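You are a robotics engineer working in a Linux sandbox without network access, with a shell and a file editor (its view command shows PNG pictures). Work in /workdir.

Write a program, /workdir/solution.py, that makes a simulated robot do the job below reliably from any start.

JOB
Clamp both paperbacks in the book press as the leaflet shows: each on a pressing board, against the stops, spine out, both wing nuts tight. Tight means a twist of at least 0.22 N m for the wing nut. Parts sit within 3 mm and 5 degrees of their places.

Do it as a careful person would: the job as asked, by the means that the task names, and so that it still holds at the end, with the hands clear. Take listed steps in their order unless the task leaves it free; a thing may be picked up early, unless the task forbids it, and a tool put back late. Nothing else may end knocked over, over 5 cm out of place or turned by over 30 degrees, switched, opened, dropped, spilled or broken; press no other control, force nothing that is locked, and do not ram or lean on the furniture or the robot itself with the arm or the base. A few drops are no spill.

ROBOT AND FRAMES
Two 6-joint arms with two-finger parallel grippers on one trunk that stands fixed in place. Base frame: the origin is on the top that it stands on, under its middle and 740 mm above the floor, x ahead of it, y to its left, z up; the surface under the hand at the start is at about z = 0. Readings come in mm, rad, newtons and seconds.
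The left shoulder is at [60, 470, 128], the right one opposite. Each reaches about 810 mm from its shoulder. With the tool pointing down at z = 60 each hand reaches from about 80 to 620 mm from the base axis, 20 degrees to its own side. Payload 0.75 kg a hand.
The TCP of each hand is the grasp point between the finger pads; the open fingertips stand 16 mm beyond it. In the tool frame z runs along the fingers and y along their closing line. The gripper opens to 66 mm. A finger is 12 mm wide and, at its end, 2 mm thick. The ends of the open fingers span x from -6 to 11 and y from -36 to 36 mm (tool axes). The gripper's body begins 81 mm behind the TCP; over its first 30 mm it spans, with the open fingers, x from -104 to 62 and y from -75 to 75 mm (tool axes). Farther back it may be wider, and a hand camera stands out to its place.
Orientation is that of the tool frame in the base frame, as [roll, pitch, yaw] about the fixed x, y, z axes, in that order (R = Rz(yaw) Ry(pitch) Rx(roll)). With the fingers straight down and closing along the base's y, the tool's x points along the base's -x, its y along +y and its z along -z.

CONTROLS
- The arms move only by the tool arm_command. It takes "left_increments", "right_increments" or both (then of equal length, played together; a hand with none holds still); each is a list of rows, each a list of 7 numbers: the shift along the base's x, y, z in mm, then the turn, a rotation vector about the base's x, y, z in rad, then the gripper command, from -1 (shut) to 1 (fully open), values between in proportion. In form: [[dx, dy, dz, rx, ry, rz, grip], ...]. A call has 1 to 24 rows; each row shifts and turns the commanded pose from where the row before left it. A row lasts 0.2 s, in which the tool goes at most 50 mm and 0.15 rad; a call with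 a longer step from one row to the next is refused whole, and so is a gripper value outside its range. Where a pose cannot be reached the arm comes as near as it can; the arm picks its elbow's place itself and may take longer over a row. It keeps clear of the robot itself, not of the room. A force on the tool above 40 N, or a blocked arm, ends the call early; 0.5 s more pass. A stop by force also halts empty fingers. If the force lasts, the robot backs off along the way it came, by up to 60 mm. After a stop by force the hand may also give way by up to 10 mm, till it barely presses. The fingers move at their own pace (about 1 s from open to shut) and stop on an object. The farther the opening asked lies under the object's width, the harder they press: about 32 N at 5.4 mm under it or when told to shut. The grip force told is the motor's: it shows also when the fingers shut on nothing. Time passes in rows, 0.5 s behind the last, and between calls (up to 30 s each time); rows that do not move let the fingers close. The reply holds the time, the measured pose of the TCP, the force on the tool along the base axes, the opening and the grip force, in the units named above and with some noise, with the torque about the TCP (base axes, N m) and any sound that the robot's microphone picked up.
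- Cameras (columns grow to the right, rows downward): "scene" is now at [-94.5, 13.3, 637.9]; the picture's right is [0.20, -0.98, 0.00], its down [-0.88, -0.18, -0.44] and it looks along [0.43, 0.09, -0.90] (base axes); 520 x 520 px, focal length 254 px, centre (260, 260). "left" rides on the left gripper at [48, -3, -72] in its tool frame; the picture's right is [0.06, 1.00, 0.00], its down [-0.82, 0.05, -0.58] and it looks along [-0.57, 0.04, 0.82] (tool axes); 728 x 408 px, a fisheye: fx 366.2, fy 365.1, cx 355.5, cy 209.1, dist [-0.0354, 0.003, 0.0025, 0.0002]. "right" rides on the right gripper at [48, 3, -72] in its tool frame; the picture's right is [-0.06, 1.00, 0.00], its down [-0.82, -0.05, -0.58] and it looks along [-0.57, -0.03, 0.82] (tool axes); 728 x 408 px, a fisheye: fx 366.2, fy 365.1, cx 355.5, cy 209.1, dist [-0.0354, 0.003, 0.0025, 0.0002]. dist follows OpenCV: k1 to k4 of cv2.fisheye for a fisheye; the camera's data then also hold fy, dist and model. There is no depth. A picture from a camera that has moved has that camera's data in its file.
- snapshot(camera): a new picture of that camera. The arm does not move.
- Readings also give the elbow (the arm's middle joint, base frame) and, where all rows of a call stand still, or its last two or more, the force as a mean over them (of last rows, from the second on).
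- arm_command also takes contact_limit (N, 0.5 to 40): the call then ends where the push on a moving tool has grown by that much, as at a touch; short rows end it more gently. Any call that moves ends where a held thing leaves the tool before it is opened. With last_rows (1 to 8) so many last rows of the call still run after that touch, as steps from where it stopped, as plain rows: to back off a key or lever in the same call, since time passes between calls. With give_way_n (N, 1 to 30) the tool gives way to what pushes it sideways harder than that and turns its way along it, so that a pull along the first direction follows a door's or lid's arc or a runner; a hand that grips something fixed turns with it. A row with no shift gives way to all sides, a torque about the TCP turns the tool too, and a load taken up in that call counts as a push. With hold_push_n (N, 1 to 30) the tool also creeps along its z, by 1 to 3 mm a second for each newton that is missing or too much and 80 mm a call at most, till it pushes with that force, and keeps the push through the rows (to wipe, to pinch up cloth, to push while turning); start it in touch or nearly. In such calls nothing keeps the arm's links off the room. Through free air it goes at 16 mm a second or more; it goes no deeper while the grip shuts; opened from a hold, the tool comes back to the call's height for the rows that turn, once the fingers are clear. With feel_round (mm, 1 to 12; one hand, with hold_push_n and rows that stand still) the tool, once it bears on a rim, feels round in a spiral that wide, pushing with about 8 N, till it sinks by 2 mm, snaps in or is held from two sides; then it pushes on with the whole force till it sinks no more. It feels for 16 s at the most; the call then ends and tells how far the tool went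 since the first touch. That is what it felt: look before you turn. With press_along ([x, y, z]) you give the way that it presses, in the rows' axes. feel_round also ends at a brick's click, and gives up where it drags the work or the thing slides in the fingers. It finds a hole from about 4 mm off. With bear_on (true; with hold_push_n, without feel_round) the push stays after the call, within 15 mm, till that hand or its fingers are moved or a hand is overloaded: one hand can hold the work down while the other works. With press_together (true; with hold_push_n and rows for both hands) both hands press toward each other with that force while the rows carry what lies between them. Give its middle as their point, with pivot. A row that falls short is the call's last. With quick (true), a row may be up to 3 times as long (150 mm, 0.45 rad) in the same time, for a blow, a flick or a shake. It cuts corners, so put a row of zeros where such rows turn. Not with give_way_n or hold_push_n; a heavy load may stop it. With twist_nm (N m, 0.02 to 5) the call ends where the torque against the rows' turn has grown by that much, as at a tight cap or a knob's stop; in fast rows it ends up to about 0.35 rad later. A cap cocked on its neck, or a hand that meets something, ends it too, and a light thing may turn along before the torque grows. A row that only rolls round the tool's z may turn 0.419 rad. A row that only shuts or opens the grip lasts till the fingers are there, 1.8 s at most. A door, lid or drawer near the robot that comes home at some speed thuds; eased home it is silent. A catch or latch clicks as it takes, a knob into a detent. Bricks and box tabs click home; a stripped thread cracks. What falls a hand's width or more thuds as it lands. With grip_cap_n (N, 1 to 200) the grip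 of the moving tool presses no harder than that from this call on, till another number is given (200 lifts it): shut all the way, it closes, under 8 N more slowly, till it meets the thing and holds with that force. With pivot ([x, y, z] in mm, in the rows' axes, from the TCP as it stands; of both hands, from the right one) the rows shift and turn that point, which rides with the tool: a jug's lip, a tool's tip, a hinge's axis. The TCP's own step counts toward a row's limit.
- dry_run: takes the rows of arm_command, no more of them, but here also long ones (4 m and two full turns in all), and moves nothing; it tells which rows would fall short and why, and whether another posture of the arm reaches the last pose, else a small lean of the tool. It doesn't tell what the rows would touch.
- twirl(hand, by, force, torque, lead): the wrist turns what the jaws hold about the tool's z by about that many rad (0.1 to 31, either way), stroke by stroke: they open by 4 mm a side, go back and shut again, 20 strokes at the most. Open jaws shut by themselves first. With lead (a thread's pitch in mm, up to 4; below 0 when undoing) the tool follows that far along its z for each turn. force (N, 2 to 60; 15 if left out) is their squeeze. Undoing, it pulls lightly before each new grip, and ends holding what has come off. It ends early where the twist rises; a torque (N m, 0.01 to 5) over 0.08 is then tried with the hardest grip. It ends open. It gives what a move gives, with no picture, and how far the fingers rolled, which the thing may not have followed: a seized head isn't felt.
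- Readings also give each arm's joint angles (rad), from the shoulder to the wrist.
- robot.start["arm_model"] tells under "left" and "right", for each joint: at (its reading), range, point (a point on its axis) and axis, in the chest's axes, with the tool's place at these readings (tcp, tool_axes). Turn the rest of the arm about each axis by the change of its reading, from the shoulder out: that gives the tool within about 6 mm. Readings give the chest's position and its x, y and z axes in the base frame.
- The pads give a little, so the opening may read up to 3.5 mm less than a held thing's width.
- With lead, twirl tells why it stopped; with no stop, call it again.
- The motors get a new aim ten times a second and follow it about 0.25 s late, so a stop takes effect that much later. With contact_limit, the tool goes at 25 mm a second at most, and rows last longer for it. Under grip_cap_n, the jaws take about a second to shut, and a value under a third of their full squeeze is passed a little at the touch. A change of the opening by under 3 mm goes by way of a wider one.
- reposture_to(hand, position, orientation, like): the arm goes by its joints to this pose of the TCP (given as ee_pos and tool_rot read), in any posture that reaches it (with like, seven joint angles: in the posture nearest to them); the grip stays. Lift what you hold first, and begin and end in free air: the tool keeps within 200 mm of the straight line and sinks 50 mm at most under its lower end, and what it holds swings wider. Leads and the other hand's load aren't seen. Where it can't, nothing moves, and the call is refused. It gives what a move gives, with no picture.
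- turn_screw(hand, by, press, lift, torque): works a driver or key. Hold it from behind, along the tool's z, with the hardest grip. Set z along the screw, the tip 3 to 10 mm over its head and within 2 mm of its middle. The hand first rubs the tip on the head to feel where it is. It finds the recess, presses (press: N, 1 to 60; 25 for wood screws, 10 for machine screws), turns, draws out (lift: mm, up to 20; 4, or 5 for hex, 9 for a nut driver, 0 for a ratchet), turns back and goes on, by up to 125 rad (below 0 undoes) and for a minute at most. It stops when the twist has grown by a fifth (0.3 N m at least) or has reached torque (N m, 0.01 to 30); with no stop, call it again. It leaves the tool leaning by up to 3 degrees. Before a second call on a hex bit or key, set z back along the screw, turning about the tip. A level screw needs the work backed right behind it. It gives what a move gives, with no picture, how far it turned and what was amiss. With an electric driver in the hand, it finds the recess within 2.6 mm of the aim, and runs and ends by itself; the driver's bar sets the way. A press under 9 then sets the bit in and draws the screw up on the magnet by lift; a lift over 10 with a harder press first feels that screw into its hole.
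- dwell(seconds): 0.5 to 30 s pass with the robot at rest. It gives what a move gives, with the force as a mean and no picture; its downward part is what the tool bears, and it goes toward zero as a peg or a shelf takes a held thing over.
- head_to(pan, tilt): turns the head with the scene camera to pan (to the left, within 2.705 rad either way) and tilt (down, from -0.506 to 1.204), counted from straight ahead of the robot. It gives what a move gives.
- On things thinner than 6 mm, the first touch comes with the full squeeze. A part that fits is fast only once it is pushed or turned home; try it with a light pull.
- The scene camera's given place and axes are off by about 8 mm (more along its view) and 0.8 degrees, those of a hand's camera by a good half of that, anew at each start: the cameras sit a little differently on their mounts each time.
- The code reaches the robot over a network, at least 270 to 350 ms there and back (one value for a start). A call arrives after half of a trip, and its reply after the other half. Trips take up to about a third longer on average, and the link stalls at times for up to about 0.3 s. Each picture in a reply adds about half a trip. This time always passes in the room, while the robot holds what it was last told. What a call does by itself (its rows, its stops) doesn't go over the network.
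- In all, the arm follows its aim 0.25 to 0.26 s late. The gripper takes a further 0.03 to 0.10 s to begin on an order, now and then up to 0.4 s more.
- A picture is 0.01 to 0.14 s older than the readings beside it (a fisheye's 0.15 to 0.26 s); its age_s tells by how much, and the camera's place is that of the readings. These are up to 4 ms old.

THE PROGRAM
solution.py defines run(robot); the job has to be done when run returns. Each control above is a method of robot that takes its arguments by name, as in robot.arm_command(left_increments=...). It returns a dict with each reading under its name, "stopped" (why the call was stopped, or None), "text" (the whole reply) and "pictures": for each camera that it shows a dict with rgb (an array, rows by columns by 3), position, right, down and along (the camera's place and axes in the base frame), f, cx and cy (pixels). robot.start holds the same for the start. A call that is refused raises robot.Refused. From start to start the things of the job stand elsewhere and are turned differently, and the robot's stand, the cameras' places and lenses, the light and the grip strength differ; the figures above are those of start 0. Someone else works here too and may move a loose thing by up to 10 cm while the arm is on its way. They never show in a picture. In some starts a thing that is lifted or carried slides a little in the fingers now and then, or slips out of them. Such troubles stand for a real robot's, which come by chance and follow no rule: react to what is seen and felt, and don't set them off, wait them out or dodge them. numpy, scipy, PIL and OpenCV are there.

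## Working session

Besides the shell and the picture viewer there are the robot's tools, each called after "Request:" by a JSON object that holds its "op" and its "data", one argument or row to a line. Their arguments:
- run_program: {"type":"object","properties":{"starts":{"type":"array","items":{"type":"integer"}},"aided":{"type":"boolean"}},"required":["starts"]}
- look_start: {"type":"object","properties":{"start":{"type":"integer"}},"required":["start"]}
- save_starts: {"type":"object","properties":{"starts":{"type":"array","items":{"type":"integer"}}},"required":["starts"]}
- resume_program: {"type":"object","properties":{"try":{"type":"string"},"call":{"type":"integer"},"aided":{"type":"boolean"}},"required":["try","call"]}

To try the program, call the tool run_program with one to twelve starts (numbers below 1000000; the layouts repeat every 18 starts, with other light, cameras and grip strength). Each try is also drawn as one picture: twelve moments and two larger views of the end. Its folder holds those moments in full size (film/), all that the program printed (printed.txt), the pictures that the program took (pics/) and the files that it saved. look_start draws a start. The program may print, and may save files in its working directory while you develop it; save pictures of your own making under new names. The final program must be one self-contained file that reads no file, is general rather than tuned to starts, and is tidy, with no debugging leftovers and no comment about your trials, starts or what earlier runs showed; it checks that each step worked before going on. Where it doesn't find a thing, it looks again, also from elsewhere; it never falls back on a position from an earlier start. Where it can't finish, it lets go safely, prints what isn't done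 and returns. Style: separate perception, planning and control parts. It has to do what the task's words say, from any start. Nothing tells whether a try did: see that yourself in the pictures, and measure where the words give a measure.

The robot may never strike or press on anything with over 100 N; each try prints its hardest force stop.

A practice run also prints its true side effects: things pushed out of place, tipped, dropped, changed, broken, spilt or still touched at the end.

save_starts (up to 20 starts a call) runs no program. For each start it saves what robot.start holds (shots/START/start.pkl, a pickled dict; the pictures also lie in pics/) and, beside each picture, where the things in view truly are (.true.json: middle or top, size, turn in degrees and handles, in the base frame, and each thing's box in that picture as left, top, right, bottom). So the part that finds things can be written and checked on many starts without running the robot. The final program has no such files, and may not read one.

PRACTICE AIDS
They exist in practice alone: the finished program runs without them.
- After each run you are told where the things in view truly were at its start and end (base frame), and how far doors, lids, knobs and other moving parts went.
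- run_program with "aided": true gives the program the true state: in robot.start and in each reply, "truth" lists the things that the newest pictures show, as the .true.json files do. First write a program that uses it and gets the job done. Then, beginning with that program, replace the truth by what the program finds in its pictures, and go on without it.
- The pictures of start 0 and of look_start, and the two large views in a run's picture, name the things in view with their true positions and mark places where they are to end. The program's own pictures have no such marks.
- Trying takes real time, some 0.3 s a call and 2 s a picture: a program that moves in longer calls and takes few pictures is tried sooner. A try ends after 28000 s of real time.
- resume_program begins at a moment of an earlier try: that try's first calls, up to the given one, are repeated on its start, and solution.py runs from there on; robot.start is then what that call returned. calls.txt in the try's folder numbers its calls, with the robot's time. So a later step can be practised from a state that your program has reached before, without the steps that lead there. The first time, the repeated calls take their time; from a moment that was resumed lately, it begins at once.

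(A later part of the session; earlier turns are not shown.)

```bash
cd /workdir; ls; wc -l src/*.py dev/*.py; cat mk.sh; ls runs | tail -30
```

```text
__pycache__
dev
mk.sh
mock.sh
pics
runs
shots
solution.py
src
start0
tab.py
   117 src/a_geom.py
    42 src/b2_things.py
   231 src/b_parts.py
   320 src/c_vision.py
    62 src/d_kin.py
   108 src/e2_eyes.py
   140 src/e_world.py
   115 src/f_drive.py
   114 src/g_route.py
    78 src/h_hand.py
   221 src/i_plan.py
   213 src/j_skills.py
   359 src/k_job.py
    13 dev/c1.py
    33 dev/c2.py
    58 dev/c3.py
    25 dev/c4.py
    46 dev/c5.py
     6 dev/c6.py
    23 dev/c7.py
    23 dev/col.py
    12 dev/crop.py
   126 dev/dbg.py
     7 dev/ed.py
    20 dev/f1.py
    14 dev/f2.py
    16 dev/k1.py
    27 dev/k2.py
     6 dev/k3.py
    17 dev/k4.py
    17 dev/k5.py
    16 dev/k6.py
     9 dev/k7.py
    31 dev/kin0.py
    10 dev/l1.py
     7 dev/l2.py
    53 dev/mock.py
    14 dev/mock_extra.py
    16 dev/mont.py
     9 dev/n1.py
    26 dev/n2.py
    14 dev/n3.py
    39 dev/p1.py
    28 dev/plan_test.py
    20 dev/r1.py
     7 dev/rd.py
    20 dev/rematch.py
    20 dev/setup.py
     9 dev/slides.py
    23 dev/v1.py
     5 dev/v2.py
    23 dev/v3.py
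    12 dev/v4.py
    19 dev/v5.py
   191 dev/vis0.py
    21 dev/x1.py
    48 dev/x2.py
    25 dev/x3.py
    16 dev/x4.py
    26 dev/x5.py
    28 dev/x6.py
    12 dev/x7.py
    37 dev/x8.py
    18 dev/x9.py
    42 dev/xlib.py
    15 dev/y1.py
    21 dev/y2.py
    25 dev/y3.py
    63 dev/y4.py
    14 dev/y5.py
    23 dev/y6.py
  3664 total
#!/bin/bash
cd /workdir; cat src/a_geom.py src/b_parts.py src/b2_things.py src/c_vision.py src/e_world.py src/e2_eyes.py src/d_kin.py src/g_route.py src/i_plan.py src/f_drive.py src/h_hand.py src/j_skills.py src/k_job.py dev/dbg.py "$@" > solution.py; python -m py_compile solution.py
015_start10
015_start7
016_start1
016_start15
016_start7
017_start1
017_start15
017_start7
018_start7
019_start7
020_start7
021_start7
022_start7
023_start7
024_start18
024_start19
024_start20
024_start21
025_start22
025_start23
025_start24
025_start26
025_start27
025_start29
025_start30
025_start31
025_start32
025_start34
025_start35
025_start38
```

```bash
cd /workdir; cat src/k_job.py
```

```text
# ============================================================================
# The job
# ============================================================================

class Job(Handler):
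    """The leaflet's steps. Each can be taken up again from wherever it broke off."""

    SNUG, TIGHT = 0.24, 0.48

    def in_press(self, thing):
        return inverse(self.world.pose(self.press)) @ self.world.pose(thing)

    def on_press(self, hand, pose):
        """The tool pose that brings the held thing to a pose in the press's frame."""
        return hand.holding_at(self.world.pose(self.press) @ pose)

    def stow(self, thing, pose=None):
        """Takes a thing to lie in the press from now on."""
        self.world.place(thing, self.in_press(thing) if pose is None else pose, (1.5, 1.5, 1), 1, self.press)

    def adopt(self, thing):
        """Has a close look at a thing that was found in the press, and takes it to belong there."""
        name = nearer_hand(self.middle_of(thing))
        self.view(name, self.middle_of(thing), 230)
        self.inspect(self.hands[name], thing)
        self.stow(thing)

    # ---- Boards and platen

    def holes(self, plate):
        return carry(self.in_press(plate), [-STUD_X * X, STUD_X * X])

    def plate_level(self, plate):
        return self.holes(plate)[:, 2].max()

    def on_studs(self, thing):
        if thing not in (*self.boards, self.platen) or thing not in self.world.values:
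            return False
        astray = np.abs(np.abs(self.holes(thing)[:, :2]) - (STUD_X, 0)).max()
        return astray < 7 and BED - 6 < self.plate_level(thing) < STUD_TOP - 5

    def plate_goal(self, hand, level, x=0.0, y=0.0, twist=0.0):
        """The tool pose that has the held plate square to the press, the nearer way round."""
        yaw = np.pi * round(yaw_of(self.in_press(self.world.held(hand.name))) / np.pi)
        return self.on_press(hand, flat(x, y, level, yaw + twist))

    def rub(self, hand, level, centre, size, force):
        """Rubs the held plate round while it presses down."""
        hand.trace([self.plate_goal(hand, level, *point) for point in centre + wiggle(size)], push=-force * Z)
        self.check_hold(hand, self.stack)

    def thread_plate(self, hand, plate, seat):
        """Brings the held plate over the studs and gets their tips into its holes."""
        self.eyes.look("scene", self.press)
        yaw = np.pi * round(yaw_of(inverse(self.world.pose(self.press)) @ seat) / np.pi)
        for aside in (-75, 75):
            tool = self.on_press(hand, flat(0, aside, STUD_TOP + 25, yaw))
            if self.planner.choose([(0, hand.name, [tool])], [plate], margin=10.0)[0]:
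                hand.travel(tool)
                self.check_hold(hand, self.stack)
        hand.travel(self.on_press(hand, flat(0, 0, STUD_TOP + 14, yaw)))
        self.check_hold(hand, self.stack)
        for guess in guesses():
            hand.settle(self.plate_goal(hand, STUD_TOP + 2.5, *guess), 0.6)
            self.rub(hand, STUD_TOP - 1, guess, 1.4, 7.0)
            if STUD_TOP - 5 < self.plate_level(plate) < STUD_TOP - 1:
                self.rub(hand, STUD_TOP - 5, guess, 1.4, 7.0)
            if self.plate_level(plate) < STUD_TOP - 5:
                return
        raise Trouble(f"the {plate.name} doesn't go on the studs")

    def lower_plate(self, hand, plate, height):
        """Takes the held plate down the studs, rubbing it free where it sticks."""
        stuck, reached = 0, self.plate_level(plate)
        height = max(height, BED - carry(inverse(self.world.values[plate]), FINGERTIP * Z)[2])
        while reached > height + 2 + min(stuck, 3):
            require(stuck < 8, f"the {plate.name} sticks on the studs")
            level = max(reached - 30, THREAD_END if reached > THREAD_END - 2 else 0, height)
            if not stuck and reached > level + 3.5:
                hand.glide(self.plate_goal(hand, level), pace=4.0, touching=True, push=-2 * Z)
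                self.check_hold(hand, self.stack)
            else:
                self.rub(hand, max(reached - 2, height), np.zeros(3), min(1.4 + 0.4 * stuck, 2.8), 7.0 + stuck)
            before, reached = reached, self.plate_level(plate)
            stuck = stuck + 1 if reached > before - 2.5 else 0
        hand.glide(self.plate_goal(hand, reached), touching=True)

    def lies_flat(self, plate, height):
        return plate in self.stack and np.abs(self.holes(plate)[:, 2] - height).max() < 3

    def fit_plate(self, plate, height):
        """Threads a board or the platen on both studs and lays it at this height."""
        self.search(plate)
        if self.on_studs(plate) and not self.world.holder(plate):
            self.adopt(plate)
            if self.lies_flat(plate, height):
                return
        hand, seat = self.fetch(plate, lambda: plate_stops(self.world.pose(self.press), height))
        if not self.on_studs(plate):
            self.thread_plate(hand, plate, seat)
        self.lower_plate(hand, plate, height)
        self.let_go(hand)
        self.stow(plate, flat(0, 0, height, np.pi * round(yaw_of(self.in_press(plate)) / np.pi)))
        hand.lift(STUD_TOP + 35 - hand.pose[2, 3] + FINGERTIP)
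        self.inspect(hand, plate)
        require(self.lies_flat(plate, height), f"the {plate.name} doesn't lie flat")

    # ---- Books

    def misfit(self, book, height):
        """A book's offsets from its seat along and across the press, and its turn."""
        return to_twist(inverse(book_seat(book, height)) @ self.in_press(book))[[0, 1, 5]]

    def lay_book(self, book, height):
        """Stands a book on its fore edge on the board and lets the spine down on the lower finger."""
        hand, pose = self.fetch(book, lambda: book_stops(self.world.pose(self.press), book, height))
        tilt = angle_between(pose[:3, 2], Z)
        tilted = book_tilted(book, height, tilt)
        hand.travel(self.on_press(hand, shift(35 * Z) @ tilted @ shift(-70 * Y)))
        self.eyes.look("scene", self.press, besides=[book])
        self.check_hold(hand, self.stack)
        hand.settle(self.on_press(hand, shift(18 * Z) @ tilted @ shift(-25 * Y)), 2.0, 2)
        self.check_hold(hand, self.stack)
        hand.settle(self.on_press(hand, shift(6 * Z) @ tilted), 0.8)
        self.check_hold(hand, self.stack)
        hand.settle(self.on_press(hand, shift(4 * Z) @ tilted), 0.6)
        hand.glide(self.on_press(hand, tilted), pace=1.5, touching=True, push=-3 * Z)
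        start, spread_by, press = hand.pose, (Drive.OPEN - hand.drive.gap) / 2, self.world.pose(self.press)
        self.stow(book, book_tilted(book, height, 0))
        self.world.doubt(book, self.world.upright(book, (3, 4, 0), (0, 0, 3)))
        hand.drive.open_to(Drive.OPEN)
        edge = np.array([0, -BOOK_WIDTH / 2, book.shape.bounds[0, 2]])
        support = carry(press @ tilted, edge - spread_by * Z)
        arc = np.linspace(tilt - np.arctan2(spread_by, BOOK_WIDTH), -3 / BOOK_WIDTH, 6)
        poses = [shift(carry(press @ book_tilted(book, height, angle), edge) - support) @ start for angle in arc]
        hand.glide(*poses, pace=4.0)
        hand.settle(poses[-1], 1.5, 2)
        hand.glide(shift(-30 * press[:3, 1]) @ poses[-1], pace=6.0)
        hand.withdraw(50)
        self.inspect(hand, book)

    def push_book(self, book, height, side):
        """Pushes a book's spine till the fore edge is stopped, or an end till it lies in the middle."""
        world, seat = self.world, book_seat(book, height)
        x, y, yaw = self.misfit(book, height)
        ended = seat @ (shift(0, y, 0) if side else shift(x, 0, 0))
        short = (side * x if side else -y) + 33 * abs(yaw) + 7
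        name, tools = self.planner.choose(pushes(world.pose(self.press) @ ended @ book_face(side), short), [book])
        if not name:
            return False
        hand, tool = self.use(name), inverse(world.pose(self.press) @ ended @ book_face(side)) @ tools[1]

        def goal(ahead, up=0.0):
            return world.pose(self.press) @ ended @ book_face(side) @ shift(0, ahead, up) @ tool

        hand.travel(goal(-short - 15, 55))
        hand.drive.open_to(Drive.OPEN)
        require(self.eyes.look(name, self.press, besides=self.stack[1:]), "the press is out of sight")
        hand.settle(goal(-short), 1.2, 3)
        if side:
            hand.glide(goal(-1.9), pace=1.5)
            hand.glide(goal(-0.4), pace=1.0)
        else:
            hand.glide(goal(2.5), pace=2.5, touching=True)
        hand.glide(goal(-12), goal(-25, 55))
        self.stow(book, ended)
        world.doubt(book, world.upright(book, (2, 2, 0), (0, 0, 2)))
        self.inspect(hand, book)
        return True

    def seat_book(self, book, height):
        """Lays a book on its board and brings it against the stops and to the middle."""
        if book not in self.stack:
            self.lay_book(book, height)
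        for _ in range(4):
            require(self.push_book(book, height, 0), f"no hand reaches the spine of the {book.name}")
            x, y, yaw = self.misfit(book, height)
            if abs(x) > 1.6 and self.push_book(book, height, np.sign(x)):
                continue
            if abs(x) < 3 and y > -4.0 and abs(yaw) < 2 * DEG:
                return
        raise Trouble(f"the {book.name} doesn't come to its place")

    # ---- Wing nuts

    def nut_level(self, nut):
        return self.in_press(nut)[2, 3]

    def start_nut(self, nut):
        """Sets a nut on the tip of a free stud."""
        taken = [np.sign(self.in_press(other)[0, 3]) for other in self.nuts if other in self.stack]
        sides = [side for side in (-1, 1) if side not in taken]
        hand, seat = self.fetch(nut, lambda: nut_stops(self.world.pose(self.press), sides))
        seat, around = levelled(inverse(self.world.pose(self.press)) @ seat, 0), [self.press, self.platen]
        side = np.sign(seat[0, 3])

        def goal(level, x=0.0, y=0.0):
            return self.on_press(hand, shift(x, y, 0) @ on_stud(side, level, yaw_of(seat)))

        hand.travel(goal(STUD_TOP + 40))
        self.check_hold(hand, around)
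        hand.settle(goal(STUD_TOP + 12), 1.0)
        self.check_hold(hand, around)
        for guess in guesses()[:, :2]:
            hand.settle(goal(STUD_TOP + 3, *guess), 0.6)
            hand.trace([goal(STUD_TOP - 3, *guess + point[:2]) for point in wiggle(1.0)], push=-5 * Z)
            self.check_hold(hand, around)
            if self.nut_level(nut) < STUD_TOP - 2.5:
                break
        require(self.nut_level(nut) < STUD_TOP - 2.5, "the wing nut doesn't go on the stud")
        hand.glide(hand.pose, touching=True)
        self.let_go(hand)
        self.stow(nut, on_stud(side, THREAD_START, yaw_of(self.in_press(nut))))
        self.world.doubt(nut, self.world.upright(nut, (0, 0, 1.5), (2, 2, 4)))
        hand.withdraw(25)
        self.inspect(hand, nut)

    def reach_nut(self, nut):
        """Sets the fingertips between the wings of a nut on its stud; returns the hand."""
        name, lean = self.planner.turner(nut)
        require(name, "no hand can turn the wing nut")
        hand = self.use(name)

        def entry():
            tools = between_wings(self.world.pose(nut), lean) @ np.array([turn(0 * Z), turn(np.pi * Z)])
            return tools[np.abs(self.world.joints_for(name, tools)[0][:, 5] + ROLL_END - np.pi / 2).argmin()]

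        def wind_up():
            hand.drive.anchor()
            hand.drive.roll(self.world.joints_for(name, entry())[0][5] - hand.drive.joints[5])

        for _ in range(3):
            above = entry() @ shift(-25 * Z)
            if separation(hand.pose, above)[0] < 10 and angle_between(hand.pose[:3, 2], above[:3, 2]) < 0.1:
                wind_up()
            else:
                hand.travel(above)
            hand.drive.open_to(STROKE_GAP)
            if self.inspect(hand, nut):
                if separation(hand.pose, entry())[1] > 0.3:
                    wind_up()
                hand.settle(entry(), 1.5, 3)
                return hand
        raise Trouble("the wing nut is out of sight")

    def turn_nut(self, nut, limit=None):
        """Gives a nut up to half a turn; with a limit by steps, and tells whether its twist reached that."""
        hand = self.reach_nut(nut)
        drive, start = hand.drive, hand.drive.joints[5]
        end = min(start + FREE_ROLL + np.pi, ROLL_END)
        if limit is None:
            reached = bool(drive.roll(end - start, 0.25, twist_nm=self.SNUG))
        else:
            stopped = drive.roll(FREE_ROLL - 10 * DEG)
            for _ in range(60):
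                if stopped or drive.twist >= limit or drive.joints[5] > end - 0.1:
                    break
                stopped = drive.roll((12 if drive.twist < 0.17 else 3) * DEG * (1 if limit == self.SNUG else 0.4))
            astray = np.hypot(*(inverse(self.world.pose(nut)) @ hand.pose @ shift(FINGERTIP * Z))[:2, 3])
            reached = drive.twist >= limit and astray < 7
        turned = max(drive.joints[5] - start - FREE_ROLL, 0)
        self.world.values[nut] = self.world.values[nut] @ flat(0, 0, -PITCH * turned / (2 * np.pi), -turned)
        self.world.doubt(nut, self.world.upright(nut, (0.1, 0.1, 0.2), (0.5, 0.5, 10)))
        if drive.roll(-0.4):
            drive.roll(-0.2)
        hand.glide(hand.pose @ shift(-24 * Z))
        return reached

    def screw_on(self, nut, height):
        """Starts a nut and runs it down to just over the platen at this height."""
        if nut not in self.stack:
            self.start_nut(nut)
        for _ in range(24):
            level, astray = self.nut_level(nut), np.hypot(*np.abs(self.in_press(nut)[:2, 3]) - (STUD_X, 0))
            if astray > 6 or level > STUD_TOP:
                self.world.place(nut, self.world.pose(nut), 3, 3)
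                raise Trouble("the wing nut isn't on its stud")
            if level < height + 2.2 or (self.turn_nut(nut) and level < height + 3.5):
                return
        raise Trouble("the wing nut doesn't run down")

    def tighten(self, height):
        """Keeps the platen level by always turning the higher nut, and raises the twist by turns."""
        for limit in (self.SNUG, self.TIGHT, 0.9 * self.TIGHT):
            loose = list(self.nuts)
            for _ in range(14):
                if loose:
                    nut = max(loose, key=self.nut_level)
                    if self.turn_nut(nut, limit):
                        loose.remove(nut)
            require(not loose, "a wing nut doesn't get tight")
        require(all(self.nut_level(nut) < height + 2.5 for nut in self.nuts), "a wing nut is stuck above the platen")

    # ---- The whole

    def steps(self):
        """What is to be done, in words and as calls."""
        steps, height = [("find the press", self.calibrate)], BED
        for which, board, book in zip(("first", "second"), self.boards, self.books):
            steps.append((f"put in the {which} board", functools.partial(self.fit_plate, board, height)))
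            steps.append((f"put in the {book.name}", functools.partial(self.seat_book, book, height + BOARD_THICK)))
            height += BOARD_THICK + np.ptp(book.shape.bounds[:, 2])
        steps.append(("put on the platen", functools.partial(self.fit_plate, self.platen, height)))
        for which, nut in zip(("first", "second"), self.nuts):
            steps.append((f"screw on the {which} wing nut", functools.partial(self.screw_on, nut, height + PLATEN_THICK)))
        return steps + [("tighten the wing nuts", functools.partial(self.tighten, height + PLATEN_THICK))]

    def attempt(self, step):
        """Does a step, getting clear and beginning again after trouble; tells whether it was done."""
        for _ in range(4):
            try:
                step()
                return True
            except Trouble as trouble:
                print(f"Trouble: {trouble}.")
                for hand in self.hands.values():
                    with contextlib.suppress(Trouble):
                        self.get_clear(hand)
        return False

    def get_clear(self, hand):
        """Backs a hand out of whatever it is at; it keeps what it has a hold of."""
        thing = self.world.held(hand.name)
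        hand.drive.send(np.zeros((4, 6)))
        if thing and self.has_hold(hand):
            if not self.on_studs(thing):
                hand.lift(25)
            self.check_hold(hand, self.stack)
        elif separation(hand.pose, hand.home)[0] > 40:
            if thing:
                self.world.forget(thing)
            if not hand.drive.opening:
                hand.drive.open_to(min(hand.drive.gap + 14, Drive.OPEN))
            hand.withdraw(35)
            hand.lift(40)

    def leave(self):
        """Sets down what the hands still hold and takes them out of the way."""
        for hand in self.hands.values():
            thing = self.world.held(hand.name)
            if thing and not self.on_studs(thing):
                with contextlib.suppress(Trouble):
                    leg = self.planner.next_leg(thing, self.free_places(thing))
                    require(leg, f"there is no place for the {thing.name}")
                    self.set_down(hand, leg.stop.poses[0])
            if self.world.held(hand.name):
                self.let_go(hand)
                with contextlib.suppress(Trouble):
                    self.get_clear(hand)
        self.attempt(self.park)


def run(robot):
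    job = Job(robot)
    steps = job.steps()
    while steps and job.attempt(steps[0][1]):
        steps.pop(0)
    job.leave()
    print("Not done: " + ", ".join(words for words, _ in steps) + "." if steps else "Both paperbacks are clamped.")
```

```bash
cd /workdir; cat src/j_skills.py src/h_hand.py src/f_drive.py
```

```text
# ============================================================================
# Control: finding, taking and setting down things
# ============================================================================

class Handler:
    """Knows the things on the table and gets any of them into a hand that can put it in its place."""

    def __init__(self, robot):
        self.link = Link(robot)
        self.world = World({hand: Drive(self.link, hand) for hand in HANDS})
        self.eyes, self.router = Eyes(self.link, self.world), Router(self.world)
        self.planner = Planner(self.world, self.router)
        self.hands = {hand: Hand(hand, self.world, self.router) for hand in HANDS}
        self.press, self.leaflet = Thing("press", press_shape(), [shift(0, 0, 0)]), Thing("leaflet", leaflet_shape())
        self.boards, self.nuts = [make_board(), make_board()], [make_nut(), make_nut()]
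        self.books, self.platen = [make_book("green"), make_book("pink")], make_platen()
        self.kinds = [[self.press], self.boards, self.books[:1], self.books[1:], [self.platen], self.nuts]
        self.rack, self.grasps = Thing("parts holder", rack_shape()), {}

    @property
    def stack(self):
        """The press and what lies in it."""
        return [self.press] + [thing for thing, carrier in self.world.carrier.items() if carrier is self.press]

    @property
    def stack_top(self):
        return BED + sum(PLATEN_THICK if thing is self.platen else np.ptp(thing.shape.bounds[:, 2])
                         for thing in self.stack[1:] if thing not in self.nuts)

    def kind_of(self, thing):
        return next(kind for kind in self.kinds if thing in kind)

    def middle_of(self, thing):
        return carry(self.world.pose(thing), thing.shape.bounds.mean(0))

    def use(self, name):
        """Gives a hand the room to work in."""
        self.hands[HANDS[name == "left"]].park()
        return self.hands[name]

    def park(self):
        for hand in self.hands.values():
            hand.park()

    def scan(self, pan=0.0, tilt=1.0):
        """Brings all loose things up to date from a scene picture, with the hands out of the way."""
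        world = self.world
        self.park()
        self.link.call("head_to", pan=pan, tilt=tilt)
        picture = self.eyes.picture("scene")
        for kind in self.kinds:
            for thing in kind:
                loose = thing in world.values and thing not in world.carrier
                if loose and not self.eyes.see(picture, thing) and thing is not self.press:
                    world.forget(thing)
            self.eyes.find(picture, kind)
        if self.rack not in world.values and all(book in world.values for book in self.books):
            rack = rack_under(*map(world.pose, self.books))
            if rack is not None:
                world.place(self.rack, rack, (12, 12, 0.5), (0.2, 0.2, 3))
                self.eyes.see(picture, self.rack, roving=False)
        leaflet = find_leaflet(picture, world.camera("scene", picture))
        if leaflet is not None:
            world.place(self.leaflet, leaflet, 10, 3)
        return picture

    def search(self, thing):
        """Looks round with the head, then with the hands, till the thing is known."""
        known, kind = self.world.values, self.kind_of(thing)
        for pan, tilt in ((0.0, 1.0), (0.5, 1.0), (-0.5, 1.0), (0.0, 1.2)):
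            if thing not in known:
                self.eyes.find(self.scan(pan, tilt), kind, [self.stack_top])
            if self.eyes.vague(thing):
                self.examine(kind, self.middle_of(thing), 200)
        places = [np.array([x, y, 0]) for x, y in itertools.product((400, 200, 560), (-280, -80, 120, 340))]
        for place in [self.middle_of(self.press)] * 2 + places if self.press in known else places:
            if thing not in known:
                self.examine(kind, place, 330, [self.world.tool(nearer_hand(place))])
        require(thing in known, f"the {thing.name} isn't to be seen")

    def examine(self, kind, point, distance, unlike=()):
        """Looks for things of a kind with a hand's camera, in place of any vague idea of them."""
        name = nearer_hand(point)
        if self.view(name, point, distance, unlike):
            for thing in filter(self.eyes.vague, kind):
                self.world.forget(thing)
            self.eyes.find(self.eyes.picture(name), kind, [4.0, 22.0, BED, self.stack_top])

    def view(self, name, point, distance, unlike=()):
        """Aims a hand's camera at a point, if it can."""
        tool = self.planner.viewpoint(name, point, distance, unlike)
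        if tool is not None:
            hand = self.use(name)
            hand.travel(tool)
            hand.drive.open_to(Drive.OPEN)
        return tool is not None

    def inspect(self, hand, thing):
        """Makes sure of where a thing is, from elsewhere if need be; tells whether the first look did."""
        views = []
        for name in (hand.name, hand.name, *HANDS):
            if views and not self.view(name, self.middle_of(thing), 230, views):
                continue
            if self.eyes.look(name, thing, besides=[other for other in self.stack if other is not thing]):
                return not views
            views.append(self.world.tool(name))
        self.world.forget(thing)
        raise Trouble(f"the {thing.name} isn't where it was put")

    def calibrate(self):
        """Finds each arm's and camera's errors by looking at the press from several sides."""
        world, press = self.world, self.press
        for name in HANDS:
            self.eyes.check_fingers(name)
        self.search(press)
        world.place(press, levelled(world.pose(press), 0), (30, 30, 0.4), (0.15, 0.15, 5))
        for name in HANDS:
            views, seen = [], 0
            for thing in [press, self.platen, *self.boards, press] * 2:
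                while seen < 4 and thing in world.values and self.view(name, self.middle_of(thing), 290, views):
                    views.append(world.tool(name))
                    if not self.eyes.look(name, thing):
                        break
                    seen += 1
            require(seen, f"the {name} hand's camera sees nothing that it knows")

    def fetch(self, thing, targets):
        """Takes a thing so that a hand can bring it to one of the targets; returns the hand and that target."""
        for _ in range(8):
            self.search(thing)
            leg = self.planner.next_leg(thing, targets())
            if leg is None:
                places = self.free_places(thing)
                self.search(thing)
                leg = self.planner.next_leg(thing, targets(), places)
            require(leg, f"no hand can bring the {thing.name} to its place")
            hand = self.use(leg.hand)
            if self.world.holder(thing) or self.take(hand, thing, leg.grasp):
                if leg.final:
                    return hand, leg.stop.poses[0]
                self.set_down(hand, leg.stop.poses[0])
        raise Trouble(f"the {thing.name} doesn't stay where it was")

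    def free_places(self, thing):
        """Where a thing may stand for a while: on the bare table, and a nut also on the platen's handle."""
        places = self.planner.free_places(thing, self.eyes.bare_table(self.scan()))
        if thing in self.nuts and self.platen in self.stack:
            handle = self.world.pose(self.platen)
            places += [stop_at(handle @ flat(x, 0, HANDLE_TOP, yaw), 2 * Planner.REGRASP, 24)
                       for x in (-35, 0, 35) for yaw in np.arange(0, 360, 15) * DEG]
        return places

    def take(self, hand, thing, grasp):
        """Grasps a thing and lifts it, unless it is in the press; gives up if it isn't where the grasp was planned."""
        world, planned, stowed = self.world, self.world.pose(thing), thing in self.stack
        beside = [self.rack] * (thing in self.nuts and self.rack in world.values)
        for back in (110, 45, 24):
            tool = world.pose(thing) @ grasp.pose @ shift(-back * Z)
            if back > 30:
                hand.travel(tool)
            else:
                hand.settle(tool, 2.0, 2)
            hand.drive.open_to(grasp.opening)
            picture = self.eyes.picture(hand.name)
            if not self.eyes.see(picture, thing):
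                world.forget(thing)
                self.eyes.find(picture, self.kind_of(thing))
                return False
            for other in beside:
                self.eyes.see(picture, other, roving=False)
            distance, angle = separation(planned, world.pose(thing))
            if distance > 35 or angle > 0.35 or not self.planner.serves(thing, stop_at(world.pose(thing)), hand.name, grasp, -2.0):
                return False
        hand.settle(world.pose(thing) @ grasp.pose, 1.2, 3)
        hand.drive.open_to(0)
        require(abs(hand.drive.gap - grasp.width + 1) < 3.5, f"the fingers missed the {thing.name}")
        in_tool = inverse(hand.pose) @ world.pose(thing)
        in_tool = shift(-carry(in_tool, grasp.pose[:3, 3])[1] * Y) @ in_tool
        world.place(thing, in_tool, 1.5, 2.0, hand.name)
        self.grasps[hand.name] = grasp
        if not stowed:
            hand.lift(40, pace=8.0)
        self.check_hold(hand)
        return True

    def has_hold(self, hand):
        return hand.drive.gap > self.grasps[hand.name].width - 5

    def check_hold(self, hand, besides=()):
        """Makes sure that a hand still has its thing, and sees how it lies in the fingers."""
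        thing = self.world.held(hand.name)
        require(self.has_hold(hand), f"the {thing.name} slipped out")
        self.eyes.look(hand.name, thing, besides=besides)

    def set_down(self, hand, pose):
        """Stands the held thing on what is below this pose."""
        hand.travel(hand.holding_at(shift(40 * Z) @ pose))
        self.check_hold(hand)
        hand.settle(hand.holding_at(shift(8 * Z) @ pose), 1.5, 3)
        hand.glide(hand.holding_at(shift(-1.5 * Z) @ pose), pace=3.0, touching=True)
        thing = self.let_go(hand)
        self.world.place(thing, shift(*(self.world.pose(thing) - pose)[:2, 3], 0) @ pose, (2, 2, 0.7), (0.7, 0.7, 3))
        hand.withdraw(40)
        if not self.eyes.look(hand.name, thing):
            self.world.forget(thing)

    def let_go(self, hand):
        thing = self.world.held(hand.name)
        self.world.place(thing, self.world.pose(thing), 3, 3)
        hand.drive.open_to(self.grasps[hand.name].opening)
        return thing


class Hand:
    """Moves a tool to true poses."""

    def __init__(self, name, world, router):
        self.name, self.world, self.router, self.drive = name, world, router, world.drives[name]

    @property
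    def pose(self):
        return self.world.tool(self.name)

    @property
    def home(self):
        shoulder = self.drive.arm.shoulder
        return pointing((shoulder[0] + 210, 1.06 * shoulder[1], 300), Y, -Z)

    def paced(self, leg, pace):
        """A leg as rows of at most so many mm, that begin and end softly."""
        tools = [self.drive.arm.tool(joints) for joints in leg]
        gaps = np.array([separation(a, b) for a, b in zip(tools, tools[1:])])
        efforts = np.maximum.reduce([gaps[:, 0], 280 * gaps[:, 1], 260 * np.abs(np.diff(leg, axis=0)).max(1)])
        along = np.append(0, np.cumsum(efforts + 1e-9))
        count = int(np.ceil(along[-1] / pace)) + 2 * (along[-1] > 12)
        speeds = np.minimum(np.minimum(np.arange(count), np.arange(count)[::-1]) + 1, 3)
        marks = along[-1] * np.cumsum(speeds) / speeds.sum()
        return list(np.column_stack([np.interp(marks, along, column) for column in np.transpose(leg)]))

    def holding_at(self, pose):
        """The tool pose that brings the held thing to this pose."""
        return pose @ inverse(self.world.values[self.world.held(self.name)])

    def go(self, path, **options):
        """Follows joint readings; goes on after an alarm about a lost load if the fingers still have it."""
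        gap, load = self.drive.gap, self.world.held(self.name)
        stopped = self.drive.follow(path, **options)
        if stopped and "left the tool" in stopped and abs(self.drive.gap - gap) < 2:
            nearest = np.abs(np.array(path) - self.drive.joints).max(1).argmin()
            stopped = self.drive.follow(path[nearest:], **options)
        if load and (stopped or options.get("touching")):
            self.world.doubt(load, spread((0.8, 0.2, 0.8), (0.4, 2, 0.4), inverse(self.world.values[load])))
        require(not stopped, f"the {self.name} hand was {stopped}")

    def travel(self, goal):
        """Goes to a pose in free air, or as near as the arm reaches, round what is in the way."""
        self.drive.anchor()
        legs = self.router.route(self.name, self.router.drawn_in(self.name, goal))
        require(legs, f"the {self.name} hand has no free way")
        self.go([row for leg in legs for row in self.paced(leg, 24.0 if self.world.held(self.name) else 34.0)], rest=2)

    def park(self):
        if separation(self.pose, self.home)[0] > 40:
            self.travel(self.home)

    def glide(self, *goals, pace=12.0, **options):
        """Goes along straight lines."""
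        poses = [self.pose, *goals]
        path = np.vstack([self.router.line(self.name, a, b) for a, b in zip(poses, poses[1:])])
        require(np.abs(np.diff(path, axis=0)).max() < 0.3, f"the {self.name} arm can't follow the line")
        self.go(self.paced(path, pace), **options)

    def trace(self, poses, **options):
        """Passes through tool poses, one to a row, in touch with something."""
        self.go(self.world.joints_for(self.name, poses)[0], touching=True, **options)

    def settle(self, goal, within=0.8, tries=4, lever=100.0):
        """Goes to a pose and corrects till it is off by no more than this sideways."""
        for _ in range(tries):
            off = goal[:3, 3] - self.pose[:3, 3]
            if max(np.hypot(*off[:2]), abs(off[2]) / 1.5, lever * separation(goal, self.pose)[1]) < within:
                break
            self.glide(goal, pace=8.0)

    def withdraw(self, distance):
        self.glide(self.router.drawn_in(self.name, self.pose @ shift(-distance * Z)))

    def lift(self, height, **options):
        self.glide(self.router.drawn_in(self.name, shift(height * Z) @ self.pose), **options)


# ============================================================================
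# Control: one arm's motion
# ============================================================================

class Trouble(Exception):
    """A step didn't work out."""


def require(condition, complaint):
    if not condition:
        raise Trouble(complaint)


class Link:
    """The robot with its newest readings."""

    def __init__(self, robot):
        self.robot, self.readings = robot, dict(robot.start)

    def call(self, control, **arguments):
        try:
            reply = getattr(self.robot, control)(**arguments)
        except self.robot.Refused as refusal:
            raise Trouble(f"{control} was refused: {refusal}") from refusal
        self.readings.update(reply)
        return reply


class Drive:
    """Moves an arm's joint readings along paths, leading each joint by its friction and its load."""

    BAND = np.array([1.3, 12.5, 4.5, 0.8, 3.5, 2.8]) / 1000
    NOTCH = np.array([0.9, 1.0, 1.2, 1.8, 1.8, 1.8]) / 1000
    STIFFNESS = np.array([400, 380, 400, 150, 150, 60]) * 1000.0
    OPEN = 66.0

    def __init__(self, link, hand):
        self.link, self.hand = link, hand
        self.arm = Kinematics(link.readings["arm_model"][hand], link.readings["chest position"])
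        self.aim, self.sag, self.lead = self.joints, np.zeros(6), np.zeros(6)
        self.opening, self.anchored = self.OPEN, False

    def read(self, name):
        return np.array(self.link.readings[f"{self.hand}_{name}"])

    @property
    def joints(self):
        return self.read("joint angles")[self.arm.used] * self.arm.signs

    @property
    def gap(self):
        return float(self.read("finger_gap"))

    def anchor(self):
        """Makes the commanded pose a known one again, as it isn't at first and after a stop."""
        if not self.anchored:
            self.anchored, aim = True, self.joints + self.sag
            pose, like = self.arm.tool(aim), self.read("joint angles").tolist()
            self.link.call("reposture_to", hand=self.hand, position=pose[:3, 3].tolist(), like=like,
                           orientation=Rotation.from_matrix(pose[:3, :3]).as_euler("xyz").tolist())
            self.aim, self.lead = aim, np.zeros(6)

    def send(self, steps, **options):
        """Plays rows of shifts and turns; returns why they were stopped, if they were."""
        grip = float(np.clip(2 * self.opening / self.OPEN - 1, -1, 1))
        rows = [[*map(float, step), grip] for step in steps]
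        for first in range(0, len(rows), 24):
            reply = self.link.call("arm_command", **{f"{self.hand}_increments": rows[first:first + 24]}, **options)
            if reply["stopped"]:
                self.aim, self.lead, self.anchored = self.joints, np.zeros(6), False
                return reply["stopped"]
        return None

    def open_to(self, opening):
        if opening != self.opening:
            self.opening = opening
            self.send(np.zeros((1, 6)))

    def roll(self, angle, pace=0.4, **options):
        """Turns the last joint alone, clockwise as seen from behind the tool."""
        count, axis = int(abs(angle) / pace) + 1, self.arm.tool(self.aim)[:3, 2]
        self.aim = self.aim + angle * np.eye(6)[5]
        return self.send([np.r_[0 * Z, axis * angle / count]] * count + [np.zeros(6)] * 2, **options)

    @property
    def twist(self):
        """The torque that the last joint gives, clockwise as seen from behind the tool."""
        return float(-self.read("torque") @ self.arm.tool(self.joints)[:3, 2])

    def follow(self, path, touching=False, push=(0, 0, 0), rest=1, **options):
        """Passes through these joint readings, one to a row, while a push of the tool (N) builds up.

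        In touch with something, a lag isn't taken for sag.
        """
        start = previous = self.joints
        pose, steps, plain = self.arm.tool(self.aim), [], self.aim - self.lead
        side = np.clip((plain - start - self.sag) / self.BAND, -1, 1)
        needed = np.abs(np.array(path) - start).max(0) > self.NOTCH
        lead = np.r_[push, np.cross(pose[:3, 3], push)] @ self.arm.screws(start) / self.STIFFNESS
        for joints, fresh in zip(path, np.minimum(np.arange(1, len(path) + 1) / min(len(path), 4), 1)):
            side = np.clip(side + 2 * (joints - previous) / self.NOTCH, -1, 1)
            self.aim = np.where(needed, joints + self.sag + side * self.BAND, plain) + fresh * lead + (1 - fresh) * self.lead
            previous, before, pose = joints, pose, self.arm.tool(self.aim)
            step = np.concatenate([pose[:3, 3] - before[:3, 3], rotation_of(pose @ inverse(before))])
            parts = int(max(np.linalg.norm(step[:3]) / 49, np.linalg.norm(step[3:]) / 0.149)) + 1
            steps += [step / parts] * parts
        self.lead = lead
        stopped = self.send(steps + [np.zeros(6)] * rest, **options)
        if not touching and not stopped:
            lag = self.aim - self.joints
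            slid = np.abs(self.joints - start) > 3 * self.NOTCH
            self.sag = np.where(slid, lag - side * self.BAND, np.clip(self.sag, lag - self.BAND, lag + self.BAND))
        return stopped
```

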